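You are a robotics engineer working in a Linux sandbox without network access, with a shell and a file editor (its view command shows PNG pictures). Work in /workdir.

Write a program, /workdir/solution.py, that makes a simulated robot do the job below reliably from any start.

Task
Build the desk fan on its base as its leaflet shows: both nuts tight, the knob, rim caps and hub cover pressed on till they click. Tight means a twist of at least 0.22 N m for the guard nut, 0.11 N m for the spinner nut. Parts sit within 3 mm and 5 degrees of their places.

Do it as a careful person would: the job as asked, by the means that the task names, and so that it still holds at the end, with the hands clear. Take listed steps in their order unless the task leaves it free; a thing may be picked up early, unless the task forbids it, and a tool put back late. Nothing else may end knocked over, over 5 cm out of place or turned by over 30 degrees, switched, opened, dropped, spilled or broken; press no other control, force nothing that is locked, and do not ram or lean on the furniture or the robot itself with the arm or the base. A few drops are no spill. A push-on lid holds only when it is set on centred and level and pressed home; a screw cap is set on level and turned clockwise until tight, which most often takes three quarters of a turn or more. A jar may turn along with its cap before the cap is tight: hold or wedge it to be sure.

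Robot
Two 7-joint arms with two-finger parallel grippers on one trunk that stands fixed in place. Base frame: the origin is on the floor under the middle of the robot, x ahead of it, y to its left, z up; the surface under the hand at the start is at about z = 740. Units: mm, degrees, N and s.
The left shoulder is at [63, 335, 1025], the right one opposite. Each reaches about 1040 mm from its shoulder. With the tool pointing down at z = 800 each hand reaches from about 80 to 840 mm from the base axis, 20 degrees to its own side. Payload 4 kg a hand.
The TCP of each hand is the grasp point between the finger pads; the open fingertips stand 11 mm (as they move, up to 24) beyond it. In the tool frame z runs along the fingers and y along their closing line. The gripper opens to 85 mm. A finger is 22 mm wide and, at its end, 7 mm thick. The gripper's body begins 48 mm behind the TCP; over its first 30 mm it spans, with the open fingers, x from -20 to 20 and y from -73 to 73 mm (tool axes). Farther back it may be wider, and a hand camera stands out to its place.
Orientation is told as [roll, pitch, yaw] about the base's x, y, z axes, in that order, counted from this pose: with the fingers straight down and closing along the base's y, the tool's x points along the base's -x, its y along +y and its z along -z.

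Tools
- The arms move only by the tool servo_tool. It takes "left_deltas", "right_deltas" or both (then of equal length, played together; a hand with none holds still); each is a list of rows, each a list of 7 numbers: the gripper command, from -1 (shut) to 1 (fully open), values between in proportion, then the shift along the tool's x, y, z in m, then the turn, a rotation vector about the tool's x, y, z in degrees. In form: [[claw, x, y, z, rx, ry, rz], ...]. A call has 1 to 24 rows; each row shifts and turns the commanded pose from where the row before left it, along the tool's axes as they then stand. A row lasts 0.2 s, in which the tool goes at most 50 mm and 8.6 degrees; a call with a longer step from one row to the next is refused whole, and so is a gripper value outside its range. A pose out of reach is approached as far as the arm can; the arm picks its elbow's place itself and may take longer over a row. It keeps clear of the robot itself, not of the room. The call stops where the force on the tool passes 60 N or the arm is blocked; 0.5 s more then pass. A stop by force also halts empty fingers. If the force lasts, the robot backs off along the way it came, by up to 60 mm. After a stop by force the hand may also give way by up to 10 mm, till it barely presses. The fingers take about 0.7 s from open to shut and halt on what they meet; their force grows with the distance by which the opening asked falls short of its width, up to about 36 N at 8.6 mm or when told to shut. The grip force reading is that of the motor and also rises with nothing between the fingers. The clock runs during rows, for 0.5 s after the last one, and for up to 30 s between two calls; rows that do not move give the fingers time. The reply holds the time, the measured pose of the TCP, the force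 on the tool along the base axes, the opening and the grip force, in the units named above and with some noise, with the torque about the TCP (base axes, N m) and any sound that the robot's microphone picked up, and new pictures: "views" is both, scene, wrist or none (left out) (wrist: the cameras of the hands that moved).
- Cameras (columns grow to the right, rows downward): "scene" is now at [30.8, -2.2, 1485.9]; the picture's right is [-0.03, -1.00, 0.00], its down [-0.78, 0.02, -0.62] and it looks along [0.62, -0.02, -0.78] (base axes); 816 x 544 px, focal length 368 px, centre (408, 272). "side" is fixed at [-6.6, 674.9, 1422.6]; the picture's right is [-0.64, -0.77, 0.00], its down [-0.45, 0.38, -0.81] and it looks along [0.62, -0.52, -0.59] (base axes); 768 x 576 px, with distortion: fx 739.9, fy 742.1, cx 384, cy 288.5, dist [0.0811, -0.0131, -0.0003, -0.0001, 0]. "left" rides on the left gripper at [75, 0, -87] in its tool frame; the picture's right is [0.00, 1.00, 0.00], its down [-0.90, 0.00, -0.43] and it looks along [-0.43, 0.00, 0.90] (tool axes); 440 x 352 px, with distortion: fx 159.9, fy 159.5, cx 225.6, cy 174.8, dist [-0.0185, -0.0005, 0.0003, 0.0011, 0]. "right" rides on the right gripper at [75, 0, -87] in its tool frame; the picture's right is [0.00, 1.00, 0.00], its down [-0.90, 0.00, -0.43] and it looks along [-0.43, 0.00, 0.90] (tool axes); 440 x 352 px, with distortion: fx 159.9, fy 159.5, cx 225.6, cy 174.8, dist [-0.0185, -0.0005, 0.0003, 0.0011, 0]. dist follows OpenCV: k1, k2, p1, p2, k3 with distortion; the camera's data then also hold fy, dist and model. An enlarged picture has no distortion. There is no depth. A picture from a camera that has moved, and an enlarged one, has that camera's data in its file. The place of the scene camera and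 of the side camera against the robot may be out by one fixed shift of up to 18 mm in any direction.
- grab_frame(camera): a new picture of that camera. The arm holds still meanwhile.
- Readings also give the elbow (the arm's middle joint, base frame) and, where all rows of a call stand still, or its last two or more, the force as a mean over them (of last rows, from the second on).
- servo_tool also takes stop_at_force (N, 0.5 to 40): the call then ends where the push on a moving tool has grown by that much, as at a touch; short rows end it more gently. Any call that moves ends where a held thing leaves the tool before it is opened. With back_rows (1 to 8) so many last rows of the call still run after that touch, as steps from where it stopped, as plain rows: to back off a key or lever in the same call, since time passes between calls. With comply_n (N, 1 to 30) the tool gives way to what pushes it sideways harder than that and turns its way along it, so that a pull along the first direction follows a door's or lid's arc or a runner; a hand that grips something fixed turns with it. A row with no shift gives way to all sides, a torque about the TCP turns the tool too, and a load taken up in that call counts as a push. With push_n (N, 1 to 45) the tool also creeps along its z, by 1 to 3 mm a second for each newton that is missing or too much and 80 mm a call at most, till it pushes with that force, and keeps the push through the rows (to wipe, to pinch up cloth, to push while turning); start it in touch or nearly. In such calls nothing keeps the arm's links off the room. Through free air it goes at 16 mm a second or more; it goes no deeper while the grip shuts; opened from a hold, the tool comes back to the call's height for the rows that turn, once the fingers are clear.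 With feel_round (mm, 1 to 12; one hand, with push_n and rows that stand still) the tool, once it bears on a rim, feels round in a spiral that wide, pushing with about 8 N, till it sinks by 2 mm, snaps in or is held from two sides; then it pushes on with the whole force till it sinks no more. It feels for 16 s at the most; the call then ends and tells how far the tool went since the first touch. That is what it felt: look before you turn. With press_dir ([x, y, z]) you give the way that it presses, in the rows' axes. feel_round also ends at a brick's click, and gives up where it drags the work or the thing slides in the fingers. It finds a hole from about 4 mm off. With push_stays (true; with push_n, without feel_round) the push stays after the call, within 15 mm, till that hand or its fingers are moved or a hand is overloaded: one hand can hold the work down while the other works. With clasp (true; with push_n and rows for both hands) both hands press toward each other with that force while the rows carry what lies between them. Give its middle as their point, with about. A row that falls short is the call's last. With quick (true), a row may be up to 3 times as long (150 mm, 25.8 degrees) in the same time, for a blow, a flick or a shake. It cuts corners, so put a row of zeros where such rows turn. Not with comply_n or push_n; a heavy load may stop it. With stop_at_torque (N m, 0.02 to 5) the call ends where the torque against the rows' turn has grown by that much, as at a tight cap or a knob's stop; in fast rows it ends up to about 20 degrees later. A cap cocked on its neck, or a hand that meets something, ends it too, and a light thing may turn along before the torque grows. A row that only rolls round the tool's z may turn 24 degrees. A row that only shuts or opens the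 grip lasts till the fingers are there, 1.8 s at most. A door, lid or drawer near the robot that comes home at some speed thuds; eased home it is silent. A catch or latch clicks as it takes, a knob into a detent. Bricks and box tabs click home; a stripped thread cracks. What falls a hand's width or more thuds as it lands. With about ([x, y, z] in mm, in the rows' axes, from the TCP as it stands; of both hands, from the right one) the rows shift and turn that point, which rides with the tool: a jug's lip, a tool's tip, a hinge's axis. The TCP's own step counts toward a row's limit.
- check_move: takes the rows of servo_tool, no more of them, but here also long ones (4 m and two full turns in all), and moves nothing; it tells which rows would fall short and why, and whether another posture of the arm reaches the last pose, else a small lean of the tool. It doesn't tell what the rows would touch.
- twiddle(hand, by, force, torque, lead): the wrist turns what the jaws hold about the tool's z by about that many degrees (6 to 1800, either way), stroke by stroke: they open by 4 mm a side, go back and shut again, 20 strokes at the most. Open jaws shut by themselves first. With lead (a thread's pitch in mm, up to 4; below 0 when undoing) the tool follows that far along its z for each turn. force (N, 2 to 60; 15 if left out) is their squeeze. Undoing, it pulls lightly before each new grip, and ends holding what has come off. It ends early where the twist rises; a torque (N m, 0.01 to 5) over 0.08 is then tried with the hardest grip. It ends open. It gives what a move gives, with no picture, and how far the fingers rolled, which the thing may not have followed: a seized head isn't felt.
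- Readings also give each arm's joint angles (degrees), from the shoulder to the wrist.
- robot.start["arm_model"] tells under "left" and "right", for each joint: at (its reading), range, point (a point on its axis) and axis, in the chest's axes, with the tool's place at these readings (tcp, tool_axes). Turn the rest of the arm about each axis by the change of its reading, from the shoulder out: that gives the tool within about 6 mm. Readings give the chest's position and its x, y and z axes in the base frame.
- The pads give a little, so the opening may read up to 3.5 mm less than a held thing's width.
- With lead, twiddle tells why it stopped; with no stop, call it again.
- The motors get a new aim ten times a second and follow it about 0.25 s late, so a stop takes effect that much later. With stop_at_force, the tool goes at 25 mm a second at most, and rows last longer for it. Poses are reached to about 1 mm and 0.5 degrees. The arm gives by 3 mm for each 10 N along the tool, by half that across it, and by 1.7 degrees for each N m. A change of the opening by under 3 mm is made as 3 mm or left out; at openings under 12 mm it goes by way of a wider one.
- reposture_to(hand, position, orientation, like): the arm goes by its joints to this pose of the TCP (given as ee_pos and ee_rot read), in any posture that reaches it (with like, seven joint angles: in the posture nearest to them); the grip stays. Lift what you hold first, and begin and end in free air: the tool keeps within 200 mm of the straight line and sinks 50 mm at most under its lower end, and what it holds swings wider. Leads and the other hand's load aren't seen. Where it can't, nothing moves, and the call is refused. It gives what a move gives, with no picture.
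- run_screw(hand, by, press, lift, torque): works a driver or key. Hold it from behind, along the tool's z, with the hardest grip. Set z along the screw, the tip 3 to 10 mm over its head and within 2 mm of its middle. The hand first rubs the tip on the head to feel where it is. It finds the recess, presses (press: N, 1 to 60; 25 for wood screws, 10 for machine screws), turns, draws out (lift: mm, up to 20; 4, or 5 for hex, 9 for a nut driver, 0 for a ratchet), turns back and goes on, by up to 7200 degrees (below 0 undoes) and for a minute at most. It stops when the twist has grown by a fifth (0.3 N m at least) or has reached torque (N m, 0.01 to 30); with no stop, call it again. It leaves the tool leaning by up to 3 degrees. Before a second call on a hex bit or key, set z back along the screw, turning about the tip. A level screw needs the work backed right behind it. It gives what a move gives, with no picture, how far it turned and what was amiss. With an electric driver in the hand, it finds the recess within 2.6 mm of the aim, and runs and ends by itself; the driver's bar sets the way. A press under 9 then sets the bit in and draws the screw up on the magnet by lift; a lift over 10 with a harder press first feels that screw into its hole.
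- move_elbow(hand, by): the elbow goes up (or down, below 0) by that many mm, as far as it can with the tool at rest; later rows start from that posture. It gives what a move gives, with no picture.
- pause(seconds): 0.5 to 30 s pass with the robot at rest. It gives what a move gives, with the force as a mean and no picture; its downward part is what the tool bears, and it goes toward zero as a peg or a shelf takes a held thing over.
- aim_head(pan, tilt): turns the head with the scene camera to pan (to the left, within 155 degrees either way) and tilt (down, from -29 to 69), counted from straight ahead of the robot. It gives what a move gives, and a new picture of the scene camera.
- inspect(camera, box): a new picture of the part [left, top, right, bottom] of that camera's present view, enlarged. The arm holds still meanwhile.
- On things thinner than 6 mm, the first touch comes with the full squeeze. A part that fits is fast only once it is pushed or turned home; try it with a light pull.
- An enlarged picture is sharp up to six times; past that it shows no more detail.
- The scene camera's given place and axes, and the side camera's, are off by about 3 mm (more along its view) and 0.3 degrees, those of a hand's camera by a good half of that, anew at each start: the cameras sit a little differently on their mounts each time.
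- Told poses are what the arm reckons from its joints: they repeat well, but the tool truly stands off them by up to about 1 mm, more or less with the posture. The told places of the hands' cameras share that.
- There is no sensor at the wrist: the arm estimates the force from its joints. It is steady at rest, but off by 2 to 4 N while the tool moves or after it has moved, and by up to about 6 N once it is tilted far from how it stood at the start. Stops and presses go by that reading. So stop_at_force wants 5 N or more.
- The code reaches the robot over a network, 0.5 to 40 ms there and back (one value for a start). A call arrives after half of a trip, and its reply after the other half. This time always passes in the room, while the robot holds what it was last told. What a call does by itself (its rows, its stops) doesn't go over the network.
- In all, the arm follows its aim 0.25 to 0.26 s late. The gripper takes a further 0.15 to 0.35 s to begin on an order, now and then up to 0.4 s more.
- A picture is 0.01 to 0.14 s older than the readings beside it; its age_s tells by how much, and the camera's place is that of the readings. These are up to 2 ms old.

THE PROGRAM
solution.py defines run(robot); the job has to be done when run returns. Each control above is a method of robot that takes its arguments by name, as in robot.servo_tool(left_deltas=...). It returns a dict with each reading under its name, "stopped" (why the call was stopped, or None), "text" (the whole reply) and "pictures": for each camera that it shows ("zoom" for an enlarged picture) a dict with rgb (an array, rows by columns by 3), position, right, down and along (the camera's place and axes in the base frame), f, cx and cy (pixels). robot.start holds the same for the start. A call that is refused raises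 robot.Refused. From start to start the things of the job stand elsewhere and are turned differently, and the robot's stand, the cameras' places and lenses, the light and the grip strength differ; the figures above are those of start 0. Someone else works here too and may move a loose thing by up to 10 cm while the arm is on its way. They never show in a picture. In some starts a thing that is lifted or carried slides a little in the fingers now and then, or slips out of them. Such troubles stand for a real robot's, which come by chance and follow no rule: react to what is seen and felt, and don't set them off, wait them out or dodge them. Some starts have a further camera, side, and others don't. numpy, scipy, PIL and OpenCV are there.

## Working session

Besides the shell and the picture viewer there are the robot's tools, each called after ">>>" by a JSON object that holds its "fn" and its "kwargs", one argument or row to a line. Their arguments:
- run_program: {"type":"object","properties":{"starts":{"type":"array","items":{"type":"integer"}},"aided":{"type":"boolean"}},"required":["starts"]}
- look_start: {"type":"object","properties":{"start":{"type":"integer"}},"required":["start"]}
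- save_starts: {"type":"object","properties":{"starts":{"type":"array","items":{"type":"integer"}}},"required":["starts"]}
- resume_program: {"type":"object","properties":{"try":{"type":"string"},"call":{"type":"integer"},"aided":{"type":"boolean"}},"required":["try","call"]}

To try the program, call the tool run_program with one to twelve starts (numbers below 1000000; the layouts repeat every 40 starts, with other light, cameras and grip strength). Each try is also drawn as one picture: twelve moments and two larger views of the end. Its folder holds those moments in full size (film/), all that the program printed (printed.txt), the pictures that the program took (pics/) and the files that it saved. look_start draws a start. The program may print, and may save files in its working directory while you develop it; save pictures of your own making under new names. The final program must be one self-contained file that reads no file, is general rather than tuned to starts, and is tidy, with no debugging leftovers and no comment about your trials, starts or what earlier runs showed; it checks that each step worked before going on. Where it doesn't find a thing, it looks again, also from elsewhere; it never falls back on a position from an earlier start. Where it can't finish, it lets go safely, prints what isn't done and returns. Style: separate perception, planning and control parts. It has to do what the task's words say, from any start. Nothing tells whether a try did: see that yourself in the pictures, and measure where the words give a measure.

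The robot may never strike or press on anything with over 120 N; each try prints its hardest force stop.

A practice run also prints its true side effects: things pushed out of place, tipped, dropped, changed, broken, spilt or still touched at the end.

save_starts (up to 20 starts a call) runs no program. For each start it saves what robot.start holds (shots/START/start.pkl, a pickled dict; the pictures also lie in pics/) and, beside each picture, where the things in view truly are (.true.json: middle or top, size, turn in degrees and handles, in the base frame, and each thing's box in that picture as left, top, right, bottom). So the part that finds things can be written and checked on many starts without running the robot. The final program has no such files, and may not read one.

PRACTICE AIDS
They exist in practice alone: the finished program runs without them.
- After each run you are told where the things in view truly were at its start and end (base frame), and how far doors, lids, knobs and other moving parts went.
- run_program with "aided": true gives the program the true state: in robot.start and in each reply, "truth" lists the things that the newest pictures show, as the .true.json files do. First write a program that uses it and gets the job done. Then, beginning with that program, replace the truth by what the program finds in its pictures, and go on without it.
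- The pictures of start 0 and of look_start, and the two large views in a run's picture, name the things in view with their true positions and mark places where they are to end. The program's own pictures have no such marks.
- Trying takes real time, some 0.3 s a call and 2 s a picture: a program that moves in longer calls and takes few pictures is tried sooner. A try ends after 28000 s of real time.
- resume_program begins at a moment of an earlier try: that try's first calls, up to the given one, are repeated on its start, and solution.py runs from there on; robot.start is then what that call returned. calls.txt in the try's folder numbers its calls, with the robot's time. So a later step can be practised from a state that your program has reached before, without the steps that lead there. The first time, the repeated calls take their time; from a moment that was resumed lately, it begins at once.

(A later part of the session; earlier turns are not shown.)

```bash
cd /workdir && cat src/f_measure.py; sed -n 1,200p src/g_plan.py
```

```text
# ============================================================================
# Perception, measuring: where a part stands, how it is held, how it is seated
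# ============================================================================

LEVEL = (4, 4, 0.05, 0.02, 0.02, 4)
SLIDING = (4, 4, 0.05, 0.02, 0.02, 0.02)
SINKING = (0.05, 0.05, 4, 0.02, 0.02, 0.02)
UPRIGHT = (4, 4, 4, 0.02, 0.02, 0.02)
FREE = (4, 4, 4, 5, 5, 4)
ROCKING = (10, 10, 10, 10, 10, 0.02)
ENOUGH = 0.48                                    # of an outline, to take a part as found
SURELY = 0.6                                     # of it, to take a part as fitted
PLAINLY = 0.75                                   # of it, to try no other pose
CLEARLY = 0.08                                   # more of it, to prefer a less likely pose
SOCKET_DARK = 0.2


def turns_of(part, within):
    """The turns to try for a part whose yaw is known within so many degrees."""
    within = min(within, part.period / 2)
    return np.linspace(-within, within, 2 * int(np.ceil(within / 4)) + 1)


def locate(view, model, pose, reach, turns=(0.0,), spread=LEVEL):
    """A level model within reach of a pose, and the share of its outline that is found."""
    pose = slide_to_fit(view, model, pose, reach, turns)
    if reach > 12:
        pose = slide_to_fit(view, model, pose, reach / 5, (-2, 0, 2) if len(turns) > 1 else turns)
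    return fit_pose([view], model, pose, spread)


def locate_base(view, pose):
    """The bare base, turned any way, near a spot."""
    model = Model.of(BASE)
    pose = slide_to_fit(view, model, pose, 8, range(0, 360, 5))
    return max((locate(view, model, Pose.level(pose.p, pose.yaw + turned), 8, turns_of(BASE, 8))
                for turned in (0, 180)), key=lambda fit: fit[1])


def locate_turned(view, model, pose):
    """A model that may have turned any way about its own upright axis."""
    def score(yaw):
        turned = Pose.level(pose.p, yaw)
        outline = Outline(view, model, turned, spacing=8)
        if not len(outline.points):
            return 0.0
        offsets, strength = outline.find(turned, 5)
        return (strength * (np.abs(offsets) < 4)).mean()

    yaw = max(pose.yaw + np.arange(0, 360, 3), key=score)
    unturned, support = fit_pose([view], model, pose, LEVEL)
    return max((unturned, support + CLEARLY),
               *(locate(view, model, Pose.level(pose.p, yaw + quarter), 3, (-2, -1, 0, 1, 2))
                 for quarter in range(0, 360, 90)), key=lambda fit: fit[1])


def hue_share(view, part, pose):
    """How much of the ring by which a part is spotted has the part's hue."""
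    tone, z, inner, outer, _, _ = part.marks[0]
    ring = _ring(1, 0.1)[0] * (inner + outer) / 2 + UP * z
    _, blue, green, _ = colours_at(view, pose(ring)[None])
    return float(hue(tone, blue, green).mean())


def socket_darkness(view, plug, end):
    """How much darker a plug's end face is inside its socket's edge than outside, as a log.

    It is taken at both ends of the face's level diameter, which a slanting view leaves whole.
    """
    arcs = np.array([[heading(side + a) for a in range(-18, 19, 6)] for side in (90, -90)])
    inner, outer = (view.sample(view.cues, view.project(end(arcs * radius)))[..., 0]
                    for radius in (plug.socket - 1.5, plug.socket + 1.5))
    return float(np.log((outer + 6) / (inner + 6)).mean(1).min())


def locate_leaning(view, model, pose, radius):
    """A small round part near a level pose that leans on something with one side."""
    fits = []
    for angle, direction in itertools.product((12, 24), range(0, 360, 45)):
        foot = pose.p + UP * radius * np.sin(np.radians(angle))
        start = slide_to_fit(view, model, Pose(foot, turn(heading(direction) * angle)), 10)
        fits.append(fit_pose([view], model, start, (4, 4, 1, 5, 5, 0.02)))
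    return max(fits, key=lambda fit: fit[1])


def locate_askew(view, part, pose, near):
    """A big part near a pose that may lean on other things, or lie on top of them.

    Among so many poses some fit by chance, so a fit that is not sure counts as none.
    """
    model, sight = Model.of(part, near), view.pose.p - pose.p
    leans = [np.zeros(3)] + [heading(direction) * 18 for direction in range(0, 360, 60)]
    fits = []
    for lift, lean in itertools.product((-28, -14, 0, 14, 28), leans):
        start = Pose(pose.p + sight * lift / sight[2], turn(lean) @ turn(UP * pose.yaw))
        start, _ = fit_pose([view], model, slide_to_fit(view, model, start, 24), ROCKING, 4)
        if start.p[2] > TABLE_Z - 8:
            fits.append(fit_pose([view], model, start, ROCKING))
    fits = [locate(view, model, start, 5, turns_of(part, 45), FREE)
            for start, _ in sorted(fits, key=lambda fit: -fit[1])[:3]]
    fits = [fit for fit in fits if min(fit[1], hue_share(view, part, fit[0])) > SURELY]
    return max([(pose, 0.0)] + fits, key=lambda fit: fit[1])


def locate_blades(view, hub):
    """The propeller's stance, and its pose with the turn and lean that only its blades show."""
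    edge, middle = np.linspace(BLADE[:-1], BLADE[1:], 4).reshape(-1, 3), BLADE.mean(0)
    yaws = np.arange(-60, 300, 2)
    bands = [np.array([Pose.level((0, 0, 0), yaw)(middle + scale * (edge - middle))
                       for yaw in yaws]) for scale in (0.93, 1.07)]
    leans = [np.zeros(3)] + [heading(way) * a for a in (6, 12, 18) for way in range(0, 360, 30)]
    top, fits = Pose(UP * PROPELLER.height), []
    for (stance, z), lean in itertools.product(BLADE_HEIGHTS.items(), leans):
        pose = hub @ top @ Pose(R=turn(lean)) @ top.inverse()
        inside, outside = (hue(AZURE, *colours_at(view, pose(band + UP * z))[1:3])
                           for band in bands)
        match = (inside - outside).mean(1).reshape(3, -1).mean(0) - np.linalg.norm(lean) / 150
        fits.append((stance, pose @ Pose(R=turn(UP * yaws[match.argmax()])), match.max()))
    return max(fits, key=lambda fit: fit[2])


def locate_big(view, part, pose, near):
    """A guard or the propeller near a pose: the stance that it has, its pose, its support."""
    found, support = locate(view, Model.of(part, near), pose, 18, turns_of(part, 45))
    if support < PLAINLY or pose.p[2] > TRAY_Z + 1:
        found, support = locate_askew(view, part, pose, near)
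    if part is PROPELLER:
        stance, found, match = locate_blades(view, found)
        return stance, found, min(support, 1.5 * match)
    fits = [(part, found, support)]
    if support < PLAINLY and part.inverted:
        fits.append((part.inverted, *locate_askew(view, part.inverted, pose, near)))
    return max(fits, key=lambda fit: fit[2])


def locate_loose(view, part, pose, near):
    """A part near a pose on its ground: the part in the stance that it has, its pose, its support.

    A lying plug keeps the way round that it had, unless one of its ends is in plain sight.
    """
    if part.is_big:
        return locate_big(view, part.upright, pose, near)
    plug = part.upright
    model = Model.of(plug, near)
    standing, support = locate(view, model, pose, 18)
    lying, lying_support = pose, 0.0
    if plug.socket:
        lying, lying_support = locate(view, Model.of(plug.lying, near), pose, 18, range(-90, 90, 6))
    if max(support, lying_support) < SURELY and pose.tilt < 1:
        leaning, leaning_support = locate_leaning(view, model, standing, plug.radius)
        if leaning_support > SURELY + CLEARLY:
            standing, support = leaning, leaning_support
    if lying_support < support + CLEARLY:
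        top = standing @ Pose(UP * plug.height)
        inverted = plug.socket and socket_darkness(view, plug, top) > SOCKET_DARK
        return plug.inverted if inverted else plug, standing, support
    for way in (lying, lying @ Pose(R=turn(UP * 180))):
        end = way @ Pose((plug.height / 2, 0, plug.radius), turn([0, 90, 0]))
        if unit(view.pose.p - end.p) @ end.R[:, 2] > 0.25:
            is_open = any(socket_darkness(view, plug, end @ Pose(UP * out)) > SOCKET_DARK
                          for out in (-1.25, -0.5, 0.25))
            return plug.lying, way @ Pose(R=turn(UP * (0 if is_open else 180))), lying_support
    return plug.lying, lying, lying_support


def locate_held(view, part, pose, near):
    """A part in the fingers. It counts as slid along them only where that shows clearly."""
    model = Model.of(part, near)
    firm, support = locate(view, model, pose, 8, turns_of(part, 8))
    slid, slid_support = fit_pose([view], model, firm, FREE if part.period else UPRIGHT)
    moved = np.abs(part.bounds(slid, 0) - part.bounds(firm, 0))[:, 2].max()
    gain = slid_support - support - (CLEARLY if part.period else 0)
    if moved > 2.1 and moved * (1 + 8 * gain) > 2.4:
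        return slid, slid_support
    return firm, support


def locate_seated(view, part, low, high, near):
    """A part on its seat, between two poses.

    A round part's outline is like those of the parts under it, so its hue has to show as well.
    """
    model = Model.of(part, near)
    if part.period:
        pose, _ = locate(view, model, low, 5, turns_of(part, 6))
        pose, support = fit_pose([view], model, pose, FREE)
        if support > SURELY:
            return pose, support
        return locate_askew(view, part, low.shifted(UP * 20), near)
    starts = [low.shifted(UP * dz) for dz in np.arange(0, high.p[2] - low.p[2] + 1.5, 1.5)]
    pose, _ = max((fit_pose([view], model, start, SINKING) for start in starts),
                  key=lambda fit: fit[1])
    pose, support = max((fit_pose([view], model, pose, SLIDING, slack) for slack in (2.0, 3.5)),
                        key=lambda fit: fit[1])
    return pose, min(support, hue_share(view, part, pose))


# ============================================================================
# Planning: the leaflet's steps, what stands where, and how the hands take things
# ============================================================================

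REST_Z, TRAVEL_Z, HOVER_Z = 1090.0, 985.0, 840.0
MEETING_POINT = np.array([480.0, 0.0, REST_Z])   # where one hand gives a part to the other
FINGER_ROOM = 11.0
FLATTEST_LEAN = 70.0
CRAMPED = 300.0                                  # the wrist keeps this far from the shoulder
CROWDED = 20.0                                   # the cost of a hand that touches something


class Step:
    """One part onto its host. Heights are those of the part's foot over the table: where it
    meets the fan, where it has surely entered, where it comes to rest, and where it is once
    pressed or screwed home."""

    def __init__(self, part, host, mouth, sunk, rest, home=None, at=(0, 0, 0), torque=None):
        self.part, self.host, self.at, self.torque = part, host, np.array(at, float), torque
        self.mouth, self.sunk, self.rest, self.home = mouth, sunk, rest, home or rest
        self.clicks = home is not None and torque is None


LEAFLET = [
    Step(KNOB, BASE, 40, 35, 29, home=28.3, at=SPINDLE),
    Step(REAR_GUARD, BASE, 157, 102, 100.2),
    Step(GUARD_NUT, BASE, 157, 113.5, 110, home=104.2, torque=0.45),
    Step(PROPELLER, BASE, 157, 131, 121),
    Step(SPINNER, BASE, 157, 154.9, 153, home=147, torque=0.22),
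    Step(DOME, REAR_GUARD, 163, 146, 136.2),
    *[Step(RIM_CAP, REAR_GUARD, 152, 147.5, 143, home=142.2, at=heading(a) * PEG_CIRCLE)
      for a in PEG_ANGLES],
    Step(HUB_COVER, DOME, 183, 177, 171.3, home=170.3),
]


class Thing:
    """A part and where it is."""

    def __init__(self, part, pose):
        self.part, self.pose = part, pose


class World:
    """The table, the loose things on it, and the fan with the parts that it has so far."""

    def __init__(self):
        self.table, self.fan = None, None
        self.built, self.loose = [(BASE, Pose())], []
        self.mirages = []                        # where a closer look did not find a part
        self.misses = []                         # the grips that did not get their part

    def fan_parts(self):
        return [(part, self.fan @ local) for part, local in self.built]

    def plate(self, margin):
        """Points on the table round the base's plate."""
        corners = [np.r_[corner, 0] + heading(a) * (30 + margin)
                   for corner in PLATE_CORNERS for a in range(0, 360, 30)]
        sides = [(x, side * (61.5 + margin), 0) for x in (0, 31, 62) for side in (1, -1)]
        return self.fan(corners + sides)

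    def fan_bounds(self, margin):
        """Points round the fan, to frame a picture."""
        return np.concatenate([self.plate(margin), self.fan([[0, 0, BASE.height + margin]]),
                               *(part.bounds(pose, margin) for part, pose in self.fan_parts()[1:])])

    def parts(self, but=None):
        return self.fan_parts() + [(t.part, t.pose) for t in self.loose if t is not but]

    def loose_ones(self, part):
        return [thing for thing in self.loose if thing.part.upright is part]

    def stands_level(self, thing):
        part, pose = thing.part, thing.pose
        return not (part.fallen or pose.tilt > 3 or pose.p[2] > RIM_Z
                    or self.table.on_edge(part, pose.p))

    def is_wedged(self, thing):
        """A plug that stands level across a tray's rim is caught on it."""
        part, pose = thing.part, thing.pose
        return bool(part.socket) and pose.tilt < 3 and self.table.on_edge(part, pose.p)

    def seat(self, step, height):
        """The pose of a step's part, at this height over the table."""
        host = self.fan @ next(local for part, local in self.built if part is step.host)
        return Pose.level(np.r_[host(step.at)[:2], TABLE_Z + height], host.yaw + bearing(step.at))

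    def heights(self, points, parts):
        """The top of whatever stands on the table at these points."""
        heights = self.table.height(points)
        for part, pose in parts:
            near = np.linalg.norm(points[:, :2] - pose.p[:2], axis=1) < part.radius + 5
            if near.any():
                eye = pose.p + 1e5 * UP
                rays = unit(points[near] - eye)
                tops = eye[2] + first_hit(eye, rays, [(part.cover, pose)])[0] * rays[:, 2]
                heights[near] = np.maximum(heights[near], tops)
        return heights

    def height_map(self):
        points = plan_points(TABLE_Z)
        return self.heights(points.reshape(-1, 3), self.parts()).reshape(points.shape[:2])

    def relief(self, part):
        """The heights at which a part would lie on the known ones, by cell of the plan."""
        heights = ndimage.grey_opening(self.height_map(), 5)
        heights = np.where((RIM_Z < heights) & (heights < CLUTTER_Z), heights, 0)
        return ndimage.grey_dilation(heights, int(1.4 * part.radius / CELL) if part.is_big else 1)


def hand_hull(width, margin):
    """Points under each piece of a hand that opens round something so wide, in the tool frame."""
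    tip, half = fingertip(width), width / 2
    back = half + FINGER_ROOM / 2
    sheets = [(-38, 38, -38, 38, -75), (58, 102, -20, 20, -75), (30, 78, -47, 47, -138),
              (-46, 46, -46, 46, -170), (-50, 50, -50, 50, -240), (-60, 60, -60, 60, -310),
              (-20, 20, -back - 42, back + 42, tip - 52)]
    for reach, thick, z in ((11, 7, tip), (14, 15, tip - 18), (15, 27, tip - 34)):
        sheets += [(-reach, reach, half + margin, back + thick, z),
                   (-reach, reach, -back - thick, -half - margin, z)]
    return np.array([[(x, y, z + (0.5 if z == tip else margin))
                      for x in np.linspace(x0 - margin, x1 + margin, 7)
                      for y in np.linspace(y0 - margin, y1 + margin, 7)]
                     for x0, x1, y0, y1, z in sheets])


def crowding(world, parts, tools, width):
    """For each tool pose, a cost that grows as the hand comes near other things."""
    costs = np.zeros(len(tools))
    for margin, weight in ((0, CROWDED), (3, 4), (9, 1)):
        hull = hand_hull(width, margin)
        points = np.array([tool(hull) for tool in tools])
        hits = (world.heights(points.reshape(-1, 3), parts).reshape(points.shape[:3])
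                > points[..., 2])
        costs += weight * (hits.any(2) + 2 * hits.mean(2)).sum(1)
    return costs


class Reach:
    """Where an arm can put its tool, from the robot's model of it."""

    def __init__(self, model, chest):
        joints = np.array(model["point"])
        self.shoulder = chest + joints[1]
        self.length = np.linalg.norm(joints[[3, 5]] - joints[[1, 3]], axis=1).sum() - 19
        self.hand = np.linalg.norm(model["tcp"] - joints[5])

    def outward(self, point):
        return unit((point - self.shoulder) * [1, 1, 0])

    def distance(self, point):
        return float(np.linalg.norm((point - self.shoulder)[:2]))

    def shortfall(self, tool):
        """How much nearer to the shoulder the wrist would have to be."""
        wrist = tool([0, 0, -self.hand])
        level = np.sqrt(max(self.length ** 2 - (wrist - self.shoulder)[2] ** 2, 0))
        return max(self.distance(wrist) - level, 0.0)

    def awkwardness(self, tool):
        """How far the wrist is out of reach, or too near to the shoulder."""
        nearness = np.linalg.norm(tool([0, 0, -self.hand]) - self.shoulder)
        return self.shortfall(tool) + max(CRAMPED - nearness, 0)

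    def drawn_in(self, tool):
        return tool.shifted(-self.outward(tool.p) * self.shortfall(tool))

    def over(self, point, z, roll=0.0, yaw=None):
        """Fingers down over a point, at a yaw or this far from the middle of the wrist's range."""
        yaw = bearing(self.outward(point)) + 180 + roll if yaw is None else yaw
        return self.drawn_in(tool_pose([*point[:2], z], yaw))

    def above(self, tool, z):
        """The pose at another height. A hand that lies almost level points down there."""
        if tool.tilt < 190 - FLATTEST_LEAN:
            return self.over(tool.p, z, yaw=yaw_and_tilt(tool)[0])
        return self.drawn_in(Pose([*tool.p[:2], z], tool.R))

    def elbow_up(self, point):
        """Roughly the first six joints' angles with the elbow on top and the tool over a point."""
        return [-bearing(self.outward(point)), 15.0, 0.0, 90.0, 0.0, 75.0]

    def leant(self, tool, pivot):
        """The pose, with the wrist leant toward the shoulder about a pivot till it is in reach.

        Where that serves, it leans about the closing line, which then stays level.
        """
        axis, closing = np.cross(self.outward(tool.p), UP), tool.R[:, 1]
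        if abs(closing @ axis) > 0.6:
            axis = closing * np.sign(closing @ axis)
        for angle in np.arange(0, 30.1, 1.0):
            swing = turn(axis * angle)
            leant = Pose(pivot + swing @ (tool.p - pivot) + UP * 0.2 * angle, swing @ tool.R)
            if not self.shortfall(leant):
                break
        return leant
```

```bash
cd /workdir && sed -n 200,420p src/g_plan.py; cat src/h_control.py
```

```text
    def strain(self, tool):
        """A cost for a pose out of reach, or near the end of the last joint's range."""
        roll = abs(wrap(bearing(tool.R[:, 0]) - bearing(self.outward(tool.p))))
        return 5 * self.awkwardness(tool) + roll / 120 + max(roll - 135, 0) ** 2 / 40


def _best_grip(world, reach, thing, styles):
    """Of the grips in these styles, as (offset, lean), the best and its cost.

    Fingers may come to rest on a tray's rim. They stay above one that they would close on.
    """
    part, pose = thing.part, thing.pose
    holds = part.holds or [Pose.level((0, 0, 0), yaw) for yaw in range(0, 360, 10)]
    gaps = [(0, side * (part.width / 2 + out), fingertip(part.width))
            for side in (1, -1) for out in (0, 2, 4, 6)]
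    onto_rim = UP * np.clip(RIM_Z + 1.5 - pose.p[2] - part.tips, 0, part.spare)
    tools, raised, costs = [], [], []
    for hold, (offset, lean) in itertools.product(holds, styles):
        slope = np.sin(np.radians(lean))
        higher = 11 * abs(slope) - offset * slope
        between = pose(hold.p + UP * (part.tips + higher))
        tool = tool_pose(between, pose.yaw + hold.yaw, lean)
        tool = reach.leant(tool @ Pose((offset, 0, -fingertip(part.width))), between)
        astride = (world.table.height(tool(gaps)) > tool(gaps)[:, 2]).any()
        askew = abs(tool.R[:, 1] @ pose.R[:, 2]) * max(part.width, 30)
        sag = 3 * abs(tool.R[:, 0] @ pose.R[:, 0]) * (part is BASE)
        regrip = part is part.upright.lying and (hold is not holds[0] or offset < 5)
        slight = max(abs(offset) - 6, 0) + 10 * max(higher - part.spare, 0) + 10 * astride
        missed = sum(np.linalg.norm(tool.p - miss.p) < 40 and tool.R[:, 0] @ miss.R[:, 0] > 0.95
                     for miss in world.misses)
        raised.append(tool.shifted(onto_rim))
        tools.append(raised[-1] if astride else tool)
        costs.append(reach.strain(tool) + 3 * askew + 40 * (1 + tool.R[2, 2]) + sag + slight
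                     + 6 * regrip + 12 * missed)
    others = [(other, at) for other, at in world.parts(but=thing)
              if other is not BASE or part is not BASE]
    costs += (0.25 * crowding(world, others, tools, part.width)
              + 0.75 * crowding(world, others, raised, part.width))
    return tools[costs.argmin()], costs.min()


def plan_grip(world, reach, thing, offset=0.0):
    """The tool pose that takes a thing best; its middle lies offset from the pads' middle.

    A fallen plug is taken so that the hand can lean far over with it. The hand also leans
    to get at a plug that stands close to something tall.
    """
    plug, leans = thing.part.upright, (-35, -20, 20, 35)
    if thing.part is plug.lying:
        styles = list(itertools.product((-10, -5.5, 0, 5.5, 10), (0, *leans)))
        return _best_grip(world, reach, thing, styles)[0]
    style = (5.5, -15) if plug.socket and thing.part.fallen else (offset, 0)
    grips = [_best_grip(world, reach, thing, [style])]
    if plug.socket and grips[0][1] > 2 * CROWDED:
        grips.append(_best_grip(world, reach, thing, [(0, lean) for lean in leans]))
    return min(grips, key=lambda grip: grip[1])[0]


def expected_grasp(tool, thing):
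    """A thing's pose in the tool's frame, once the pads have centred and squared it."""
    part, grasp = thing.part, tool.inverse() @ thing.pose
    axis = unit(grasp.R[:, 2] * [1, 0, 1])
    along = grasp.R[:, 0] if part.period else np.array([-1.0, 0.0, 0.0])
    across = unit(np.cross(axis, along))
    foot = grasp.p if part.holds else grasp.p * [1, 0, 1]
    return Pose(foot, np.stack([np.cross(across, axis), across, axis], 1))


def plan_placing(world, reach, part, grasp, seat, lift=25.0):
    """The turn of a seat at which a held part goes onto it best, and the cost of that."""
    seats = [seat @ Pose.level((0, 0, 0), yaw) for yaw in np.arange(0, 360, part.period or 15)]
    tools = [turned @ grasp.inverse() for turned in seats]
    costs = crowding(world, world.parts(), tools, part.width)
    costs += [reach.strain(tool.shifted(UP * lift)) + reach.distance(tool.p) / 200
              for tool in tools]
    return seat.inverse() @ seats[costs.argmin()], costs.min()


def plan_offset(world, reach, step):
    """A rim cap is held at that edge of the pads which will face the fan."""
    if step.part is not RIM_CAP:
        return 0.0
    height = step.part.tips + fingertip(step.part.width)
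    seat = world.seat(step, step.rest)
    return min((4.5, -4.5), key=lambda offset: plan_placing(
        world, reach, step.part, Pose((-offset, 0, height), FINGERS_DOWN), seat)[1])


def plan_lookout(reach, part, grasp, tool, coming_from):
    """A pose high over the seat from which the held part leaves the fan in sight."""
    high = Pose([*tool.p[:2], TRAVEL_Z], tool.R)
    if not part.is_big:
        return reach.drawn_in(high)
    sides = (np.sign(grasp.p[1]),) if part.holds else (1, -1)
    aside = [high @ Pose((-30, side * (part.radius + 30), 0)) for side in sides]
    return reach.drawn_in(min(aside, key=lambda pose: np.linalg.norm(pose.p - coming_from)
                              + 10 * reach.awkwardness(pose)))


def plan_press_way(world, reach, step):
    """Down, leant against the arm's own give and toward the shaft, so the fan does not rock."""
    seat = world.seat(step, 0).p
    inward = (world.fan.p - seat) / PEG_CIRCLE * (step.part is RIM_CAP)
    return -UP - 0.1 * reach.outward(seat) + 0.1 * inward


def clear_spots(world, reach, part, near, distances):
    """Places with flat room for a part and a hand, at such distances from the shoulder.

    Those nearest to a point come first.
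    """
    spots = np.array([(x, y, TABLE_Z) for x in range(280, 760, 20) for y in range(-560, 561, 20)])
    flat = np.isin(world.height_map(), (TABLE_Z, TRAY_Z))
    room = CELL * ndimage.distance_transform_edt(flat)[plan_cells(spots)] - part.radius
    away = np.array([reach.distance(spot) for spot in spots])
    costs = (50 * np.clip(5 - room, 0, None) + 15 * np.clip(35 - room, 0, None)
             + 10 * np.abs(away - np.clip(away, *distances))
             + 10 * np.clip(210 - np.linalg.norm(spots - world.fan.p, axis=1), 0, None)
             + np.linalg.norm((spots - near)[:, :2], axis=1))
    return [np.r_[spot[:2], world.table.ground(spot)] for spot in spots[np.argsort(costs)[:60]]]


def plan_righting(world, reach, part, grasp, near):
    """A tool pose that sets a fallen plug down a quarter turn nearer to upright, and the thing
    that it is then. None where the grasp or the room does not allow that."""
    plug = part.upright
    stance, top = (plug, -grasp.R[:, 0]) if part is plug.lying else (plug.lying, -grasp.R[:, 2])
    lean = np.degrees(np.arctan2(top[0], -top[2])) % 360 - 90 * stance.fallen
    if lean > FLATTEST_LEAN + 26 or abs(top[1]) > 0.5:
        return None
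    from_middle = Pose(-grasp(UP * part.height / 2))
    spots = [Pose.level(spot, bearing(reach.outward(spot)) + 180)
             for spot in clear_spots(world, reach, part, near, (540, 680))]
    tools = [tool_pose(spot(UP * stance.height / 2), spot.yaw, min(lean, FLATTEST_LEAN))
             @ from_middle for spot in spots]
    costs = crowding(world, world.parts(), [tool.shifted(UP * 6) for tool in tools], part.width)
    best = np.argmin(costs + np.arange(len(costs)) / 10)
    return (tools[best], Thing(stance, spots[best])) if costs[best] < 2 * CROWDED else None


def plan_setting_down(world, reach, part, grasp, near):
    """A tool pose that sets a held part down in the clear, and the thing that it is then."""
    righting = part.fallen and not part.is_big and plan_righting(world, reach, part, grasp, near)
    if righting:
        return righting
    point = clear_spots(world, reach, part, near, (320, 640))[0]
    across = Pose.level(point, bearing(reach.outward(point)) + 90)
    spot = across @ plan_placing(world, reach, part, grasp, across)[0]
    return spot @ grasp.inverse(), Thing(part, spot)


def plan_handover(reach, part, grasp):
    """Two level tool poses that face each other: this arm offers an inverted part, and the
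    other one takes it by its top."""
    side, upright = np.sign(reach.shoulder[1]), part.upright
    offer = tool_pose(MEETING_POINT, 90 * side, 90)
    askew = np.cross((offer @ grasp).R[:, 2], [0, side, 0])
    offer = Pose(offer.p, turn(np.degrees(askew)) @ offer.R)
    height = upright.tips + upright.spare / 2 + fingertip(upright.width)
    return offer, tool_pose((offer @ grasp @ part.flip)(UP * height), -90 * side, 90)


def plan_base_shift(world, reaches):
    """A shift over free table that brings the base well within the reach of both hands."""
    snug, roomy, wide = (world.plate(margin) for margin in (3, 8, 25))
    loose = [(thing.part, thing.pose) for thing in world.loose]
    shifts = [np.array([x, y, 0.0]) for x in range(0, -330, -10) for y in range(-100, 101, 10)]

    def cost(shift):
        shaft = world.fan.p + shift
        way = np.concatenate([snug + share * shift for share in np.linspace(0.1, 1, 10)])
        on_the_way = world.heights(way, loose)
        return (30 * ((on_the_way > TABLE_Z) & (on_the_way < CLUTTER_Z)).sum()
                + 200 * (world.heights(roomy + shift, loose) != TABLE_Z).sum()
                + 20 * (~world.table.area[plan_cells(wide + shift)]).sum()
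                + sum(2 * max(reach.distance(shaft) - 580, 0) for reach in reaches)
                + sum(2 * max(190 - np.linalg.norm((pose.p - shaft)[:2]), 0) for _, pose in loose)
                + 0.1 * np.linalg.norm(shift) + 10 * shift.any())

    return min(shifts, key=cost)


def _best_rest(world, reach, rests, work):
    """The tool pose whose shut fingertips bear best on a spot, clear of the other hand.

    rests: the choices as (spot, yaw, lean, roll, cost). work: the other hand works over this point.
    """
    tools = [tool_pose(spot, yaw, lean) @ Pose((0, 0, -fingertip(0)), turn(UP * roll))
             for spot, yaw, lean, roll, _ in rests]
    costs = crowding(world, world.parts(), [tool.shifted(UP * 14) for tool in tools], 0)
    hull = hand_hull(0, 0).reshape(-1, 3)
    for index, tool in enumerate(tools):
        off = tool(hull) - work
        swept = (np.linalg.norm(off[:, :2], axis=1) < 125) & (off[:, 2] > 0)
        costs[index] += 5 * reach.awkwardness(tool) + swept.sum() + rests[index][-1]
    return tools[costs.argmin()]


def plan_steadying(world, reach):
    """A leant pose that bears on the base's plate, under the guard."""
    side = np.sign(world.fan.inverse()(reach.shoulder)[1])
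    spot = world.fan([100, side * 41, 28.2])
    rests = [(spot, world.fan.yaw + side * (90 - swing), lean, roll,
              abs(roll) / 60 + abs(swing - 15) / 30)
             for swing in range(-15, 46, 15) for lean in (40, 50) for roll in (0, 60, -60, 90, -90)]
    return _best_rest(world, reach, rests, world.fan.p + UP * 160)


def plan_tray_hold(world, reach, thing, grip):
    """A leant pose that bears on a tray's floor, close to a thing that the other hand grips."""
    floor, middle = grown(world.table.trays, -14), np.r_[thing.pose.p[:2], TRAY_Z]
    spots = {way: middle + heading(way) * 70 for way in range(0, 360, 10)}
    rests = [(spot, way + swing, 42, roll, abs(swing) / 15 + 1000 * (not floor[plan_cells(spot)]))
             for way, spot in spots.items() for swing in (-30, 0, 30) for roll in (0, 90, -90)]
    return _best_rest(world, reach, rests, grip([35, 0, -40]))


# ============================================================================
# Control: the robot's tools behind a small interface
# ============================================================================

ROW_SHIFT, ROW_TURN, ROW_ROLL, MAX_ROWS = 45.0, 8.0, 22.0, 24
GENTLY = 12.0                                    # mm a row, near things
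STROKE_ROWS = 11
STROKE_FEED = STROKE_ROWS * ROW_ROLL / 360       # the threads have a pitch of 1 mm
TOUCH = 7.0


class Trouble(Exception):
    """A step did not go as it should."""


def row_motion(row):
    """The motion that a row asks for. The robot takes rows to 0.1 mm and 0.01 degrees."""
    return Pose(1000 * np.array(row[1:4]), turn(row[4:]))


class Link:
    """The robot with its newest readings, and the count of the clicks that it has heard."""

    def __init__(self, robot):
        self.robot, self.reading, self.clicks = robot, dict(robot.start), 0

    def call(self, tool, **arguments):
        try:
            reply = getattr(self.robot, tool)(**arguments)
        except self.robot.Refused as refusal:
            raise Trouble(f"{tool} was refused: {refusal}") from None
        self.reading.update(reply)
        self.clicks += any(word in str(reply.get("heard")) for word in ("snap", "click"))
        return reply


class Camera:
    """One camera: takes enlarged pictures of places in the room."""

    def __init__(self, link, name):
        self.link, self.name = link, name
        self.whole = link.robot.start["pictures"][name]
        self.mount, self.gains = Pose(), np.ones(3)

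    def pose(self):
        return camera_pose(self.whole)

    def screens(self):
        return []

    def view(self, picture):
        return View(picture, self.mount, self.gains, self.screens())

    def look(self, points=None):
        """A view that just holds these points, or all that the camera sees."""
        size = np.array(self.whole["rgb"].shape[1::-1])
        low, high = np.zeros(2), size.astype(float)
        if points is not None:
            local = (self.pose() @ self.mount).inverse()(points)
            pixels = (local[:, :2] / np.maximum(local[:, 2:], 10) * self.whole["f"]
                      + [self.whole["cx"], self.whole["cy"]])
            pixels = np.clip(pixels, 0, size)
            span = size * np.clip((np.ptp(pixels, axis=0) / size).max(), 1 / 6, 1)
            low = np.clip((pixels.min(0) + pixels.max(0) - span) / 2, 0, size - span)
            high = low + span
        box = [int(round(v)) for v in (*low, *high)]
        return self.view(self.link.call("inspect", camera=self.name, box=box)["pictures"]["zoom"])


class HeadCamera(Camera):

    def aim(self, pan, tilt):
        self.whole = self.link.call("aim_head", pan=pan, tilt=tilt)["pictures"]["scene"]


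class HandCamera(Camera):

    def __init__(self, link, arm):
        super().__init__(link, arm.side)
        self.arm = arm
        self.in_tool = arm.pose.inverse() @ camera_pose(self.whole)

    def pose(self):
        return self.arm.pose @ self.in_tool

    def screens(self):
        return [(hand_solids(self.arm.opening), self.arm.pose)]


class Arm:
    """One arm: straight moves of its tool, its gripper, and its camera."""

    def __init__(self, link, side):
        self.link, self.side = link, side
        model = link.robot.start["arm_model"][side]
        self.reach = Reach(model, np.array(link.reading["chest position"]))
        self.wrist_sense = -np.sign(np.dot(model["axis"][6], model["tool_axes"][2]))
        self.claw, self.aim = 1.0, self.pose
        self.held, self.grasp = None, None
        self.camera = HandCamera(link, self)

    def read(self, name):
        return np.array(self.link.reading[f"{self.side}_{name}"], float)

    @property
    def pose(self):
        attitude = Rotation.from_euler("xyz", self.read("ee_rot"), degrees=True).as_matrix()
        return Pose(self.read("ee_pos"), attitude @ FINGERS_DOWN)

    @property
    def opening(self):
        return float(self.read("gripper_width"))

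    @property
    def push(self):
        return float(self.read("wrist_force")[2])

    @property
    def wrist(self):
        """The last joint's angle, counted the way the tool's yaw is."""
        return float(self.wrist_sense * self.read("joint angles")[6])

    @property
    def lean(self):
        return 180 - self.aim.tilt

    @property
    def swivel(self):
        """How far the elbow has swung from the top."""
        joints = self.read("joint angles")
        return abs(joints[2]) if joints[1] > 0 else 180.0

    @property
    def is_gripping(self):
        """Whether something keeps the fingers wider than they were told."""
        return self.opening > (self.claw + 1) * 42.5 + 2.0

    def holds(self, part):
        return abs(self.opening - part.width) < 2.0

    def _yaw_change(self, target):
        """The way round to the target's yaw that keeps the last joint within its range."""
        change = wrap(yaw_and_tilt(target)[0] - yaw_and_tilt(self.aim)[0])
        outward = self.reach.outward
        swing = wrap(bearing(outward(target.p)) - bearing(outward(self.aim.p)))
        if abs(change) < 10 and abs(swing) < 10:
            return change
        return min((change - 360, change, change + 360), key=lambda c: abs(self.wrist + c - swing))

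    def rows_to(self, target, step=ROW_SHIFT):
        start = self.aim
        (yaw, tilt), (_, end_tilt) = yaw_and_tilt(start), yaw_and_tilt(target)
        change = self._yaw_change(target)
        count = int(np.ceil(max(np.linalg.norm(target.p - start.p) / step, 1e-3,
                                (abs(change) + np.linalg.norm(end_tilt - tilt)) / ROW_TURN)))
        rows, before = [], start
        for share in np.arange(1, count + 1) / count:
            pose = Pose(start.p + share * (target.p - start.p),
                        turn(tilt + share * (end_tilt - tilt)) @ turn(UP * (yaw + share * change))
                        @ FINGERS_DOWN)
            change_in_tool = before.inverse() @ pose
            rows.append([self.claw, *np.round(change_in_tool.p / 1000, 4),
                         *np.round(rotvec_of(change_in_tool.R), 2)])
            before = before @ row_motion(rows[-1])
        return rows

    def play(self, rows, **options):
        """Runs rows; gives the reason for a stop, or None."""
        for first in range(0, len(rows), MAX_ROWS):
            batch = [[float(v) for v in row] for row in rows[first:first + MAX_ROWS]]
            reply = self.link.call("servo_tool", **{f"{self.side}_deltas": batch}, **options)
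            if reply["stopped"]:
                self.aim = self.pose
                return reply["stopped"]
            for row in batch:
                self.aim = self.aim @ row_motion(row)
        return None

    def still(self, count=1):
        return [[self.claw, 0, 0, 0, 0, 0, 0]] * count

    def move(self, target, step=ROW_SHIFT):
        """A move through free air that has to arrive, with whatever the hand holds.

        Each arrival also draws the aim toward the reading, so that the two do not drift apart.
        """
        for _ in range(3):
            stopped = self.play(self.rows_to(target, step) + self.still())
            if stopped:
                raise Trouble(f"the {self.side} arm was stopped: {stopped}")
            if self.held and not self.is_gripping:
                raise Trouble(f"the {self.held.name} has left the fingers")
            miss = np.r_[self.pose.p - target.p, rotvec_of(self.pose.R @ target.R.T)]
            arrived = np.linalg.norm(miss[:3]) < 1.6 and np.linalg.norm(miss[3:]) < 1.0
            self.aim = self.aim.nudged(miss * (0.4 if arrived else 0.9))
            if arrived:
                return
        if np.linalg.norm(miss[:3]) > 4 or np.linalg.norm(miss[3:]) > 2:
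            raise Trouble(f"the {self.side} arm does not reach {target.p.round()}")

    def rise(self, z=TRAVEL_Z, step=ROW_SHIFT):
        if self.aim.p[2] < z - 1:
            self.move(self.reach.above(self.aim, z), step)

    def is_over(self, target):
        return (np.linalg.norm((target.p - self.aim.p)[:2]) < 20
                and abs(self._yaw_change(target)) < 15)

    def travel(self, target):
        """Up, across over everything on the table, and down to the target."""
        if not self.is_over(target):
            self.rise()
            if self.swivel > 80 and self.lean < 2:
                self.right_elbow()
            if target.p[2] < TRAVEL_Z - 1:
                self.move(self.reach.above(target, TRAVEL_Z))
        self.move(target, GENTLY if target.p[2] < TRAVEL_Z - 1 else ROW_SHIFT)

    def right_elbow(self):
        """High up, brings the elbow back on top: swung far round, it limits the reach."""
        self.rise(REST_Z)
        like = self.reach.elbow_up(self.aim.p) + [float(self.read("joint angles")[6])]
        try:
            self.link.call("reposture_to", hand=self.side, position=self.read("ee_pos").tolist(),
                           orientation=self.read("ee_rot").tolist(), like=like)
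        except Trouble:
            self.link.call("move_elbow", hand=self.side, by=200)
        self.aim = self.pose

    def park(self):
        rest = self.reach.over(np.array([400, 480 * np.sign(self.reach.shoulder[1]), 0]), REST_Z)
        if np.linalg.norm(self.aim.p - rest.p) > 5:
            self.travel(rest)
            if self.swivel > 25:
                self.right_elbow()

    def feel(self, target, force=TOUCH, step=4.0):
        """Moves toward the target till something is touched; tells whether it was."""
        return self.play(self.rows_to(target, step), stop_at_force=force) is not None

    def lower(self, target, forces, low_enough, step=4.0):
        """Feels down to the target. Stopped above a height, it goes on with the next force."""
        for force in forces:
            touched = self.feel(target, force, step)
            if not touched or self.pose.p[2] < low_enough:
                break
        return touched

    def is_caught(self):
        """Eases off and pulls lightly: tells whether the held part is fast on something."""
        self.play(self.rows_to(self.pose.shifted(UP * 2.5), 2.5) + self.still())
        start = self.aim
        if not self.feel(start.shifted(UP * 10), 6, step=1.5):
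            return False
        self.play(self.rows_to(start, 2.5))
        return True

    def pull_free(self):
        """A long, steady pull on a held part that sticks. It is let go if it does not come."""
        start = self.aim
        for _ in range(30):
            risen = min(self.pose.p[2] - start.p[2], 10)
            self.play(self.rows_to(start.shifted(UP * (risen + 10)), 2) + self.still(15))
            if self.pose.p[2] > start.p[2] + 17:
                return
        self.play(self.rows_to(start, 2))
        self.let_go(self.held)
        raise Trouble("a part does not come off the tray")

    def _push_down(self, rows, force, **options):
        self.play(self.still(rows), push_n=force, press_dir=(-UP @ self.aim.R).tolist(), **options)
        self.aim = self.pose

    def bear_down(self, force):
        """Pushes straight down, and keeps that up while the other hand works."""
        self._push_down(8, force, push_stays=True)

    def feel_round(self):
        """With the held part on the brink of its seat, feels round till it sinks."""
        self._push_down(2, 8, feel_round=3)

    def set_opening(self, opening):
        """The opening that the fingers take with the next rows."""
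        self.claw = float(np.clip(opening / 42.5 - 1, -1, 1))

    def grip(self, opening):
        self.set_opening(opening)
        self.play(self.still())

    def let_go(self, part):
        self.held = None
        self.grip(part.width + FINGER_ROOM)

    def stroke_yaw(self):
        """The yaw from which a stroke stays in the middle of the last joint's range."""
        return yaw_and_tilt(self.aim)[0] + STROKE_ROWS * ROW_ROLL / 2 - self.wrist

    def stroke(self, width, feed):
        """A light grip turns a nut clockwise and follows it down; the open jaws turn back."""
        sinks = np.diff(np.round(np.linspace(0, feed, STROKE_ROWS + 1) / 1000, 4))
        self.set_opening(width - 3)
        rows = self.still() + [[self.claw, 0, 0, sink, 0, 0, ROW_ROLL] for sink in sinks]
        self.set_opening(width + FINGER_ROOM)
        rows += self.still() + [[self.claw, 0, 0, 0, 0, 0, -ROW_ROLL]] * STROKE_ROWS
        stopped = self.play(rows)
        if stopped:
            raise Trouble(f"the {self.side} arm was stopped: {stopped}")

    def twiddle(self, by, torque):
        """Turns a nut on with the wrist's own strokes; tells whether it came to a stop."""
        reply = self.link.call("twiddle", hand=self.side, by=by, torque=torque, lead=1.0)
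        self.aim = self.pose
        self.set_opening(self.opening)
        return bool(reply["stopped"])
```

```bash
cd /workdir && sed -n 1,300p src/z_job.py
```

```text
# ============================================================================
# The job
# ============================================================================

ATTEMPTS = 8
TABLE_CORNERS = np.array([(x, y, TABLE_Z) for x in (250, 880) for y in (-620, 620)])
SPOTTING_ORDER = (REAR_GUARD, DOME, PROPELLER, HUB_COVER, GUARD_NUT, KNOB, SPINNER, RIM_CAP)
SEARCH_STATIONS = np.array([(420, 400), (660, 400), (660, 130), (420, 130),
                            (420, -130), (660, -130), (660, -400), (420, -400)])
PRESS_DEPTHS = range(8, 42, 3)
HARDEST_PRESS = 50.0
STEADYING_PUSH, TRAY_PUSH = 15.0, 45.0


class Job:

    def __init__(self, robot):
        self.link = Link(robot)
        self.arms = [Arm(self.link, side) for side in ("left", "right")]
        self.head = HeadCamera(self.link, "scene")
        self.world = World()
        self.steps, self.pan, self.surveyed = list(LEAFLET), 0, False
        self.clicks_before, self.presses = 0, 0

    def other(self, arm):
        return self.arms[arm is self.arms[0]]

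    def nearest_arm(self, point):
        """The nearer arm, unless the point is too close under its shoulder."""
        return min(self.arms, key=lambda arm: (arm.reach.distance(point) < CRAMPED,
                                               arm.reach.distance(point)))

    # ---- Looking round

    def overview(self):
        for arm in self.arms:
            arm.park()
        self.head.aim(self.pan, 53)
        picture = self.head.look(TABLE_CORNERS).picture
        self.head.gains = colour_gains(self.head.view(picture),
                                       plan_points(TABLE_Z)[70:290:4, 70:-70:4].reshape(-1, 3))
        return self.head.view(picture)

    def missing(self, part):
        """How many of a part are still to be fitted, but are not known to lie anywhere."""
        return sum(step.part is part for step in self.steps) - len(self.world.loose_ones(part))

    def pending(self):
        """The next part, as it would stand on its seat."""
        return [(step.part, self.world.seat(step, step.rest)) for step in self.steps[:1]]

    def fan_model(self):
        """The fan so far. Its next part hides some of it: in the fingers, or maybe on its seat."""
        world = self.world
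        held = [(arm.held, arm.pose @ arm.grasp) for arm in self.arms if arm.held]
        maybe = [(part, world.fan.inverse() @ pose) for part, pose in self.pending() if not held]
        return Model(world.built, held, maybe)

    def known(self):
        """What may hide a loose part, or be mistaken for one."""
        return self.world.parts() + [seated for seated in self.pending() if not seated[0].is_big]

    def spot_loose(self, view):
        """Takes stock of the parts that are still to be fitted.

        One that does not show now counts as hidden, till a closer look fails to find it.
        """
        world = self.world
        earlier = [thing for thing in world.loose if thing not in world.mirages]
        spotter, world.loose = Spotter(view, world.table), []
        for part in SPOTTING_ORDER:
            mirages = [thing.pose.p for thing in world.mirages if thing.part.upright is part]
            spots = spotter.spot(part, self.known(), self.missing(part), mirages)
            world.loose += [Thing(part, spot) for spot in spots]
            hidden = [thing for thing in earlier if thing.part.upright is part and all(
                np.linalg.norm(thing.pose.p - spot.p) > 20 for spot in spots)]
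            world.loose += hidden[:self.missing(part)]

    def survey(self):
        view = self.overview()
        table = Table(view)
        if table.covers(self.world.table):
            self.world.table = table
        try:
            self.find_fan(self.head)
        except Trouble:
            self.watch_fan(self.nearest_arm(self.world.fan.p))
        self.spot_loose(view)

    def look_for(self, arm, part):
        """One more of a part in the view of a hand's camera: on the table, or on other things."""
        world, view = self.world, arm.camera.look()
        others = [thing.pose.p for thing in world.loose_ones(part)]
        known, slack = ([], 4) if part.is_big else (self.known(), 0)
        for relief in (None, world.relief(part)):
            for spot in Spotter(view, world.table, relief, slack).spot(part, known, 3, others):
                close = arm.camera.look(part.bounds(spot, 22))
                stance, pose, support = locate_loose(close, part, spot, world.parts())
                if support > ENOUGH:
                    return Thing(stance, pose)
        return None

    def search(self, part):
        """Looks for one more of a part with the hands' cameras: round the fan, then all over."""
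        tour = [(self.world.fan.p, roll) for roll in (0, 110, -110)]
        for station, roll in tour + [(np.r_[spot, TABLE_Z], 0) for spot in SEARCH_STATIONS]:
            arm = self.nearest_arm(station)
            self.other(arm).park()
            arm.set_opening(85)
            arm.travel(arm.reach.over(station, TRAVEL_Z + 30, roll))
            thing = self.look_for(arm, part)
            if thing:
                return self.world.loose.append(thing)

    def is_covered(self, view):
        """Whether a guard that is still to be fitted lies askew on the fan, and hides it."""
        return not any(arm.held for arm in self.arms) and any(
            locate_seated(view, part, seat, seat, self.world.fan_parts())[1] > SURELY
            for part, seat in self.pending() if part.period)

    def find_fan(self, camera):
        """Measures the fan where it stood, else within a hand's breadth of there."""
        world = self.world
        for reach, turned in ((10, 4), (130, 40)):
            view = camera.look(world.fan_bounds(reach))
            pose, support = locate(view, self.fan_model(), world.fan, reach, turns_of(BASE, turned))
            if support > ENOUGH:
                world.fan = pose
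            if support > ENOUGH or self.is_covered(view):
                return view
        raise Trouble("the fan is not in sight")

    def watch_fan(self, arm):
        self.other(arm).park()
        arm.travel(arm.reach.over(self.world.fan.p, TRAVEL_Z))
        return self.find_fan(arm.camera)

    # ---- Getting ready

    def find_base(self):
        """Finds the base from the head, then sets the head camera's place right by a hand's."""
        world, head = self.world, self.head
        view = self.overview()
        world.table = Table(view)
        for spot in Spotter(view, world.table).spot(BASE, [], 2):
            close = head.look(BASE.bounds(spot))
            world.fan, support = locate_base(close, spot)
            if support > ENOUGH:
                break
        else:
            self.pan = 15 if self.pan <= 0 else -15
            raise Trouble("the base is not in sight")
        from_head, _ = fit_pose([close], Model.of(BASE), world.fan, (30, 30, 30, 0.3, 0.3, 4))

        arm = self.nearest_arm(world.fan.p)
        arm.travel(arm.reach.over(world.fan.p, TRAVEL_Z, 90))
        self.balance_colours(arm)
        seen = arm.camera.look(BASE.bounds(world.fan, 30))
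        world.fan, support = locate(seen, Model.of(BASE), world.fan, 32, turns_of(BASE, 4))
        if support < ENOUGH:
            raise Trouble("the base is not where the head camera saw it")
        head.mount = head.mount.shifted((world.fan.p - from_head.p) @ close.told.R)
        view = head.view(view.picture)
        world.table = Table(view)
        self.spot_loose(view)
        self.surveyed = True

    def balance_colours(self, arm):
        bare = plan_points(TABLE_Z)[grown(self.world.table.bare, -20)]
        near = np.linalg.norm(bare - arm.pose.p, axis=1) < 550
        arm.camera.gains = colour_gains(arm.camera.look(), bare[near][::4])

    def draw_base_near(self):
        """Carries the base just clear of the table to where both hands can work on it."""
        world = self.world
        shift = plan_base_shift(world, [arm.reach for arm in self.arms])
        if not shift.any():
            return
        arm, base = self.nearest_arm(world.fan.p), Thing(BASE, world.fan)
        goal = world.fan.p + shift
        self.take(arm, base)
        arm.play(arm.rows_to(arm.aim.shifted(UP * 9), 3))    # stretched out, the arm sags under it
        arm.move(arm.aim.shifted(goal - base.pose.p), 10)
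        arm.feel(arm.aim.shifted(-UP * 10), step=2)
        world.fan = Pose.level(goal, base.pose.yaw)
        arm.let_go(BASE)
        arm.rise(step=GENTLY)

    def calibrate(self, arm):
        """Finds how a hand's camera sits, from views of the base from both sides."""
        world, views, places = self.world, [], []
        self.other(arm).park()
        for roll, back in ((90, 0), (-90, 0), (-90, 45)):
            arm.travel(arm.reach.over(world.fan.p, 945, roll) @ Pose((back, 0, 0)))
            if not views:
                self.balance_colours(arm)
            views.append(self.find_fan(arm.camera))
            views.append(arm.camera.look(world.fan(
                [heading(a) * 45 + UP * z for a in range(0, 360, 30) for z in (100, 150)])))
            places.append(world.fan.p)
        if np.ptp(places, axis=0).max() > 16:
            raise Trouble("the base has moved between two pictures")
        arm.camera.mount, world.fan = fit_mount(views, Model.of(BASE), world.fan)

    # ---- Taking a part

    def look_down(self, arm, thing, grip, height):
        """Hovers over a grip and measures the thing there, and the stance that it has."""
        part = thing.part
        arm.set_opening(part.width + FINGER_ROOM)
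        arm.travel(arm.reach.above(grip, height))
        view = arm.camera.look(part.bounds(thing.pose, 22))
        if part is BASE:
            pose, support = locate(view, Model.of(part), thing.pose, 18, turns_of(part, 4))
        else:
            part, pose, support = locate_loose(view, part, thing.pose, self.world.parts(but=thing))
        if support < ENOUGH:
            self.world.mirages.append(thing)
            raise Trouble(f"the {part.name} is not where it was")
        thing.part, thing.pose = part, pose

    def line_up(self, arm, thing, offset):
        """Brings the open hand over a thing, and gives the tool pose that takes it."""
        self.look_down(arm, thing, plan_grip(self.world, arm.reach, thing, offset), TRAVEL_Z)
        for last in (False, False, True):
            part, pose = thing.part, thing.pose
            grip = plan_grip(self.world, arm.reach, thing, offset)
            self.look_down(arm, thing, grip, max(HOVER_Z, pose.p[2] + part.height + 48))
            period = 360 if part.fallen and not last else part.period
            turned = wrap(thing.pose.yaw - pose.yaw, period) if period else 0.0
            if thing.part is part and abs(turned) < 20:
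                return Pose.level(thing.pose.p, turned) @ grip.shifted(-pose.p)
        raise Trouble(f"it is not clear how the {thing.part.name} lies")

    def take(self, arm, thing, offset=0.0):
        """Closes the fingers on a thing where it stands."""
        grip, part = self.line_up(arm, thing, offset), thing.part
        arm.move(arm.reach.above(grip, arm.aim.p[2]))
        low_enough = grip.p[2] + part.spare
        if arm.lower(grip, (TOUCH, TOUCH + 3), low_enough):
            arm.move(arm.aim.shifted(UP * 1.0))
        if arm.pose.p[2] > low_enough + 1.5:
            self.world.misses.append(grip)
            raise Trouble(f"the fingers met something on their way to the {part.name}")
        arm.grip(0)
        if not arm.holds(part):
            self.world.misses.append(grip)
            arm.let_go(part)
            raise Trouble(f"the fingers did not get the {part.name}")
        arm.held, arm.grasp = part, expected_grasp(arm.pose, thing)

    def set_down(self, arm):
        """Sets what a hand holds on a clear spot of the table, and lets go."""
        arm.rise(step=GENTLY)
        tool, thing = plan_setting_down(self.world, arm.reach, arm.held, arm.grasp, arm.pose.p)
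        arm.travel(tool.shifted(UP * 40))
        arm.lower(tool.shifted(-UP * 6), (TOUCH, TOUCH + 3), tool.p[2] + 10)
        arm.let_go(arm.held)
        self.world.loose.append(thing)
        arm.move(arm.aim.shifted(UP * 45), GENTLY)
        return thing

    def bear_on(self, helper, tool, force):
        """One hand holds something down with its shut fingers."""
        helper.set_opening(0)
        helper.travel(tool.shifted(UP * 30))
        helper.lower(tool.shifted(-UP * 4), (6, 9), tool.p[2] + 14, step=2)
        if not -4 < helper.pose.p[2] - tool.p[2] < 16:
            raise Trouble("what is to be held down is not felt")
        helper.bear_down(force)

    def turn_over(self, giver, taker):
        """Passes an inverted part to the other hand, which then holds it by its top."""
        stance, part, back = giver.held, giver.held.upright, Pose(-UP * 70)
        offer, grip = plan_handover(giver.reach, stance, giver.grasp)
        giver.travel(giver.reach.above(offer, REST_Z))
        giver.move(offer)
        taker.set_opening(part.width + 2 * FINGER_ROOM)
        taker.move(grip @ back)
        taker.feel(grip)
        taker.grip(0)
        got_it = taker.holds(part)
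        if got_it:
            thing = Thing(part, giver.pose @ giver.grasp @ stance.flip)
            taker.held, taker.grasp = part, expected_grasp(taker.pose, thing)
        leaving, held = (giver, stance) if got_it else (taker, part)
        leaving.let_go(held)
        leaving.move(leaving.aim @ back, GENTLY)
        leaving.park()
        if not got_it:
            raise Trouble(f"the other hand did not get the {part.name}")

    def fetch(self, thing, step):
        """Lifts a loose part, and gives the arm that holds it.

        One that has fallen over or may lie askew is first stood level.
        """
        world, arm = self.world, self.nearest_arm(thing.pose.p)
```

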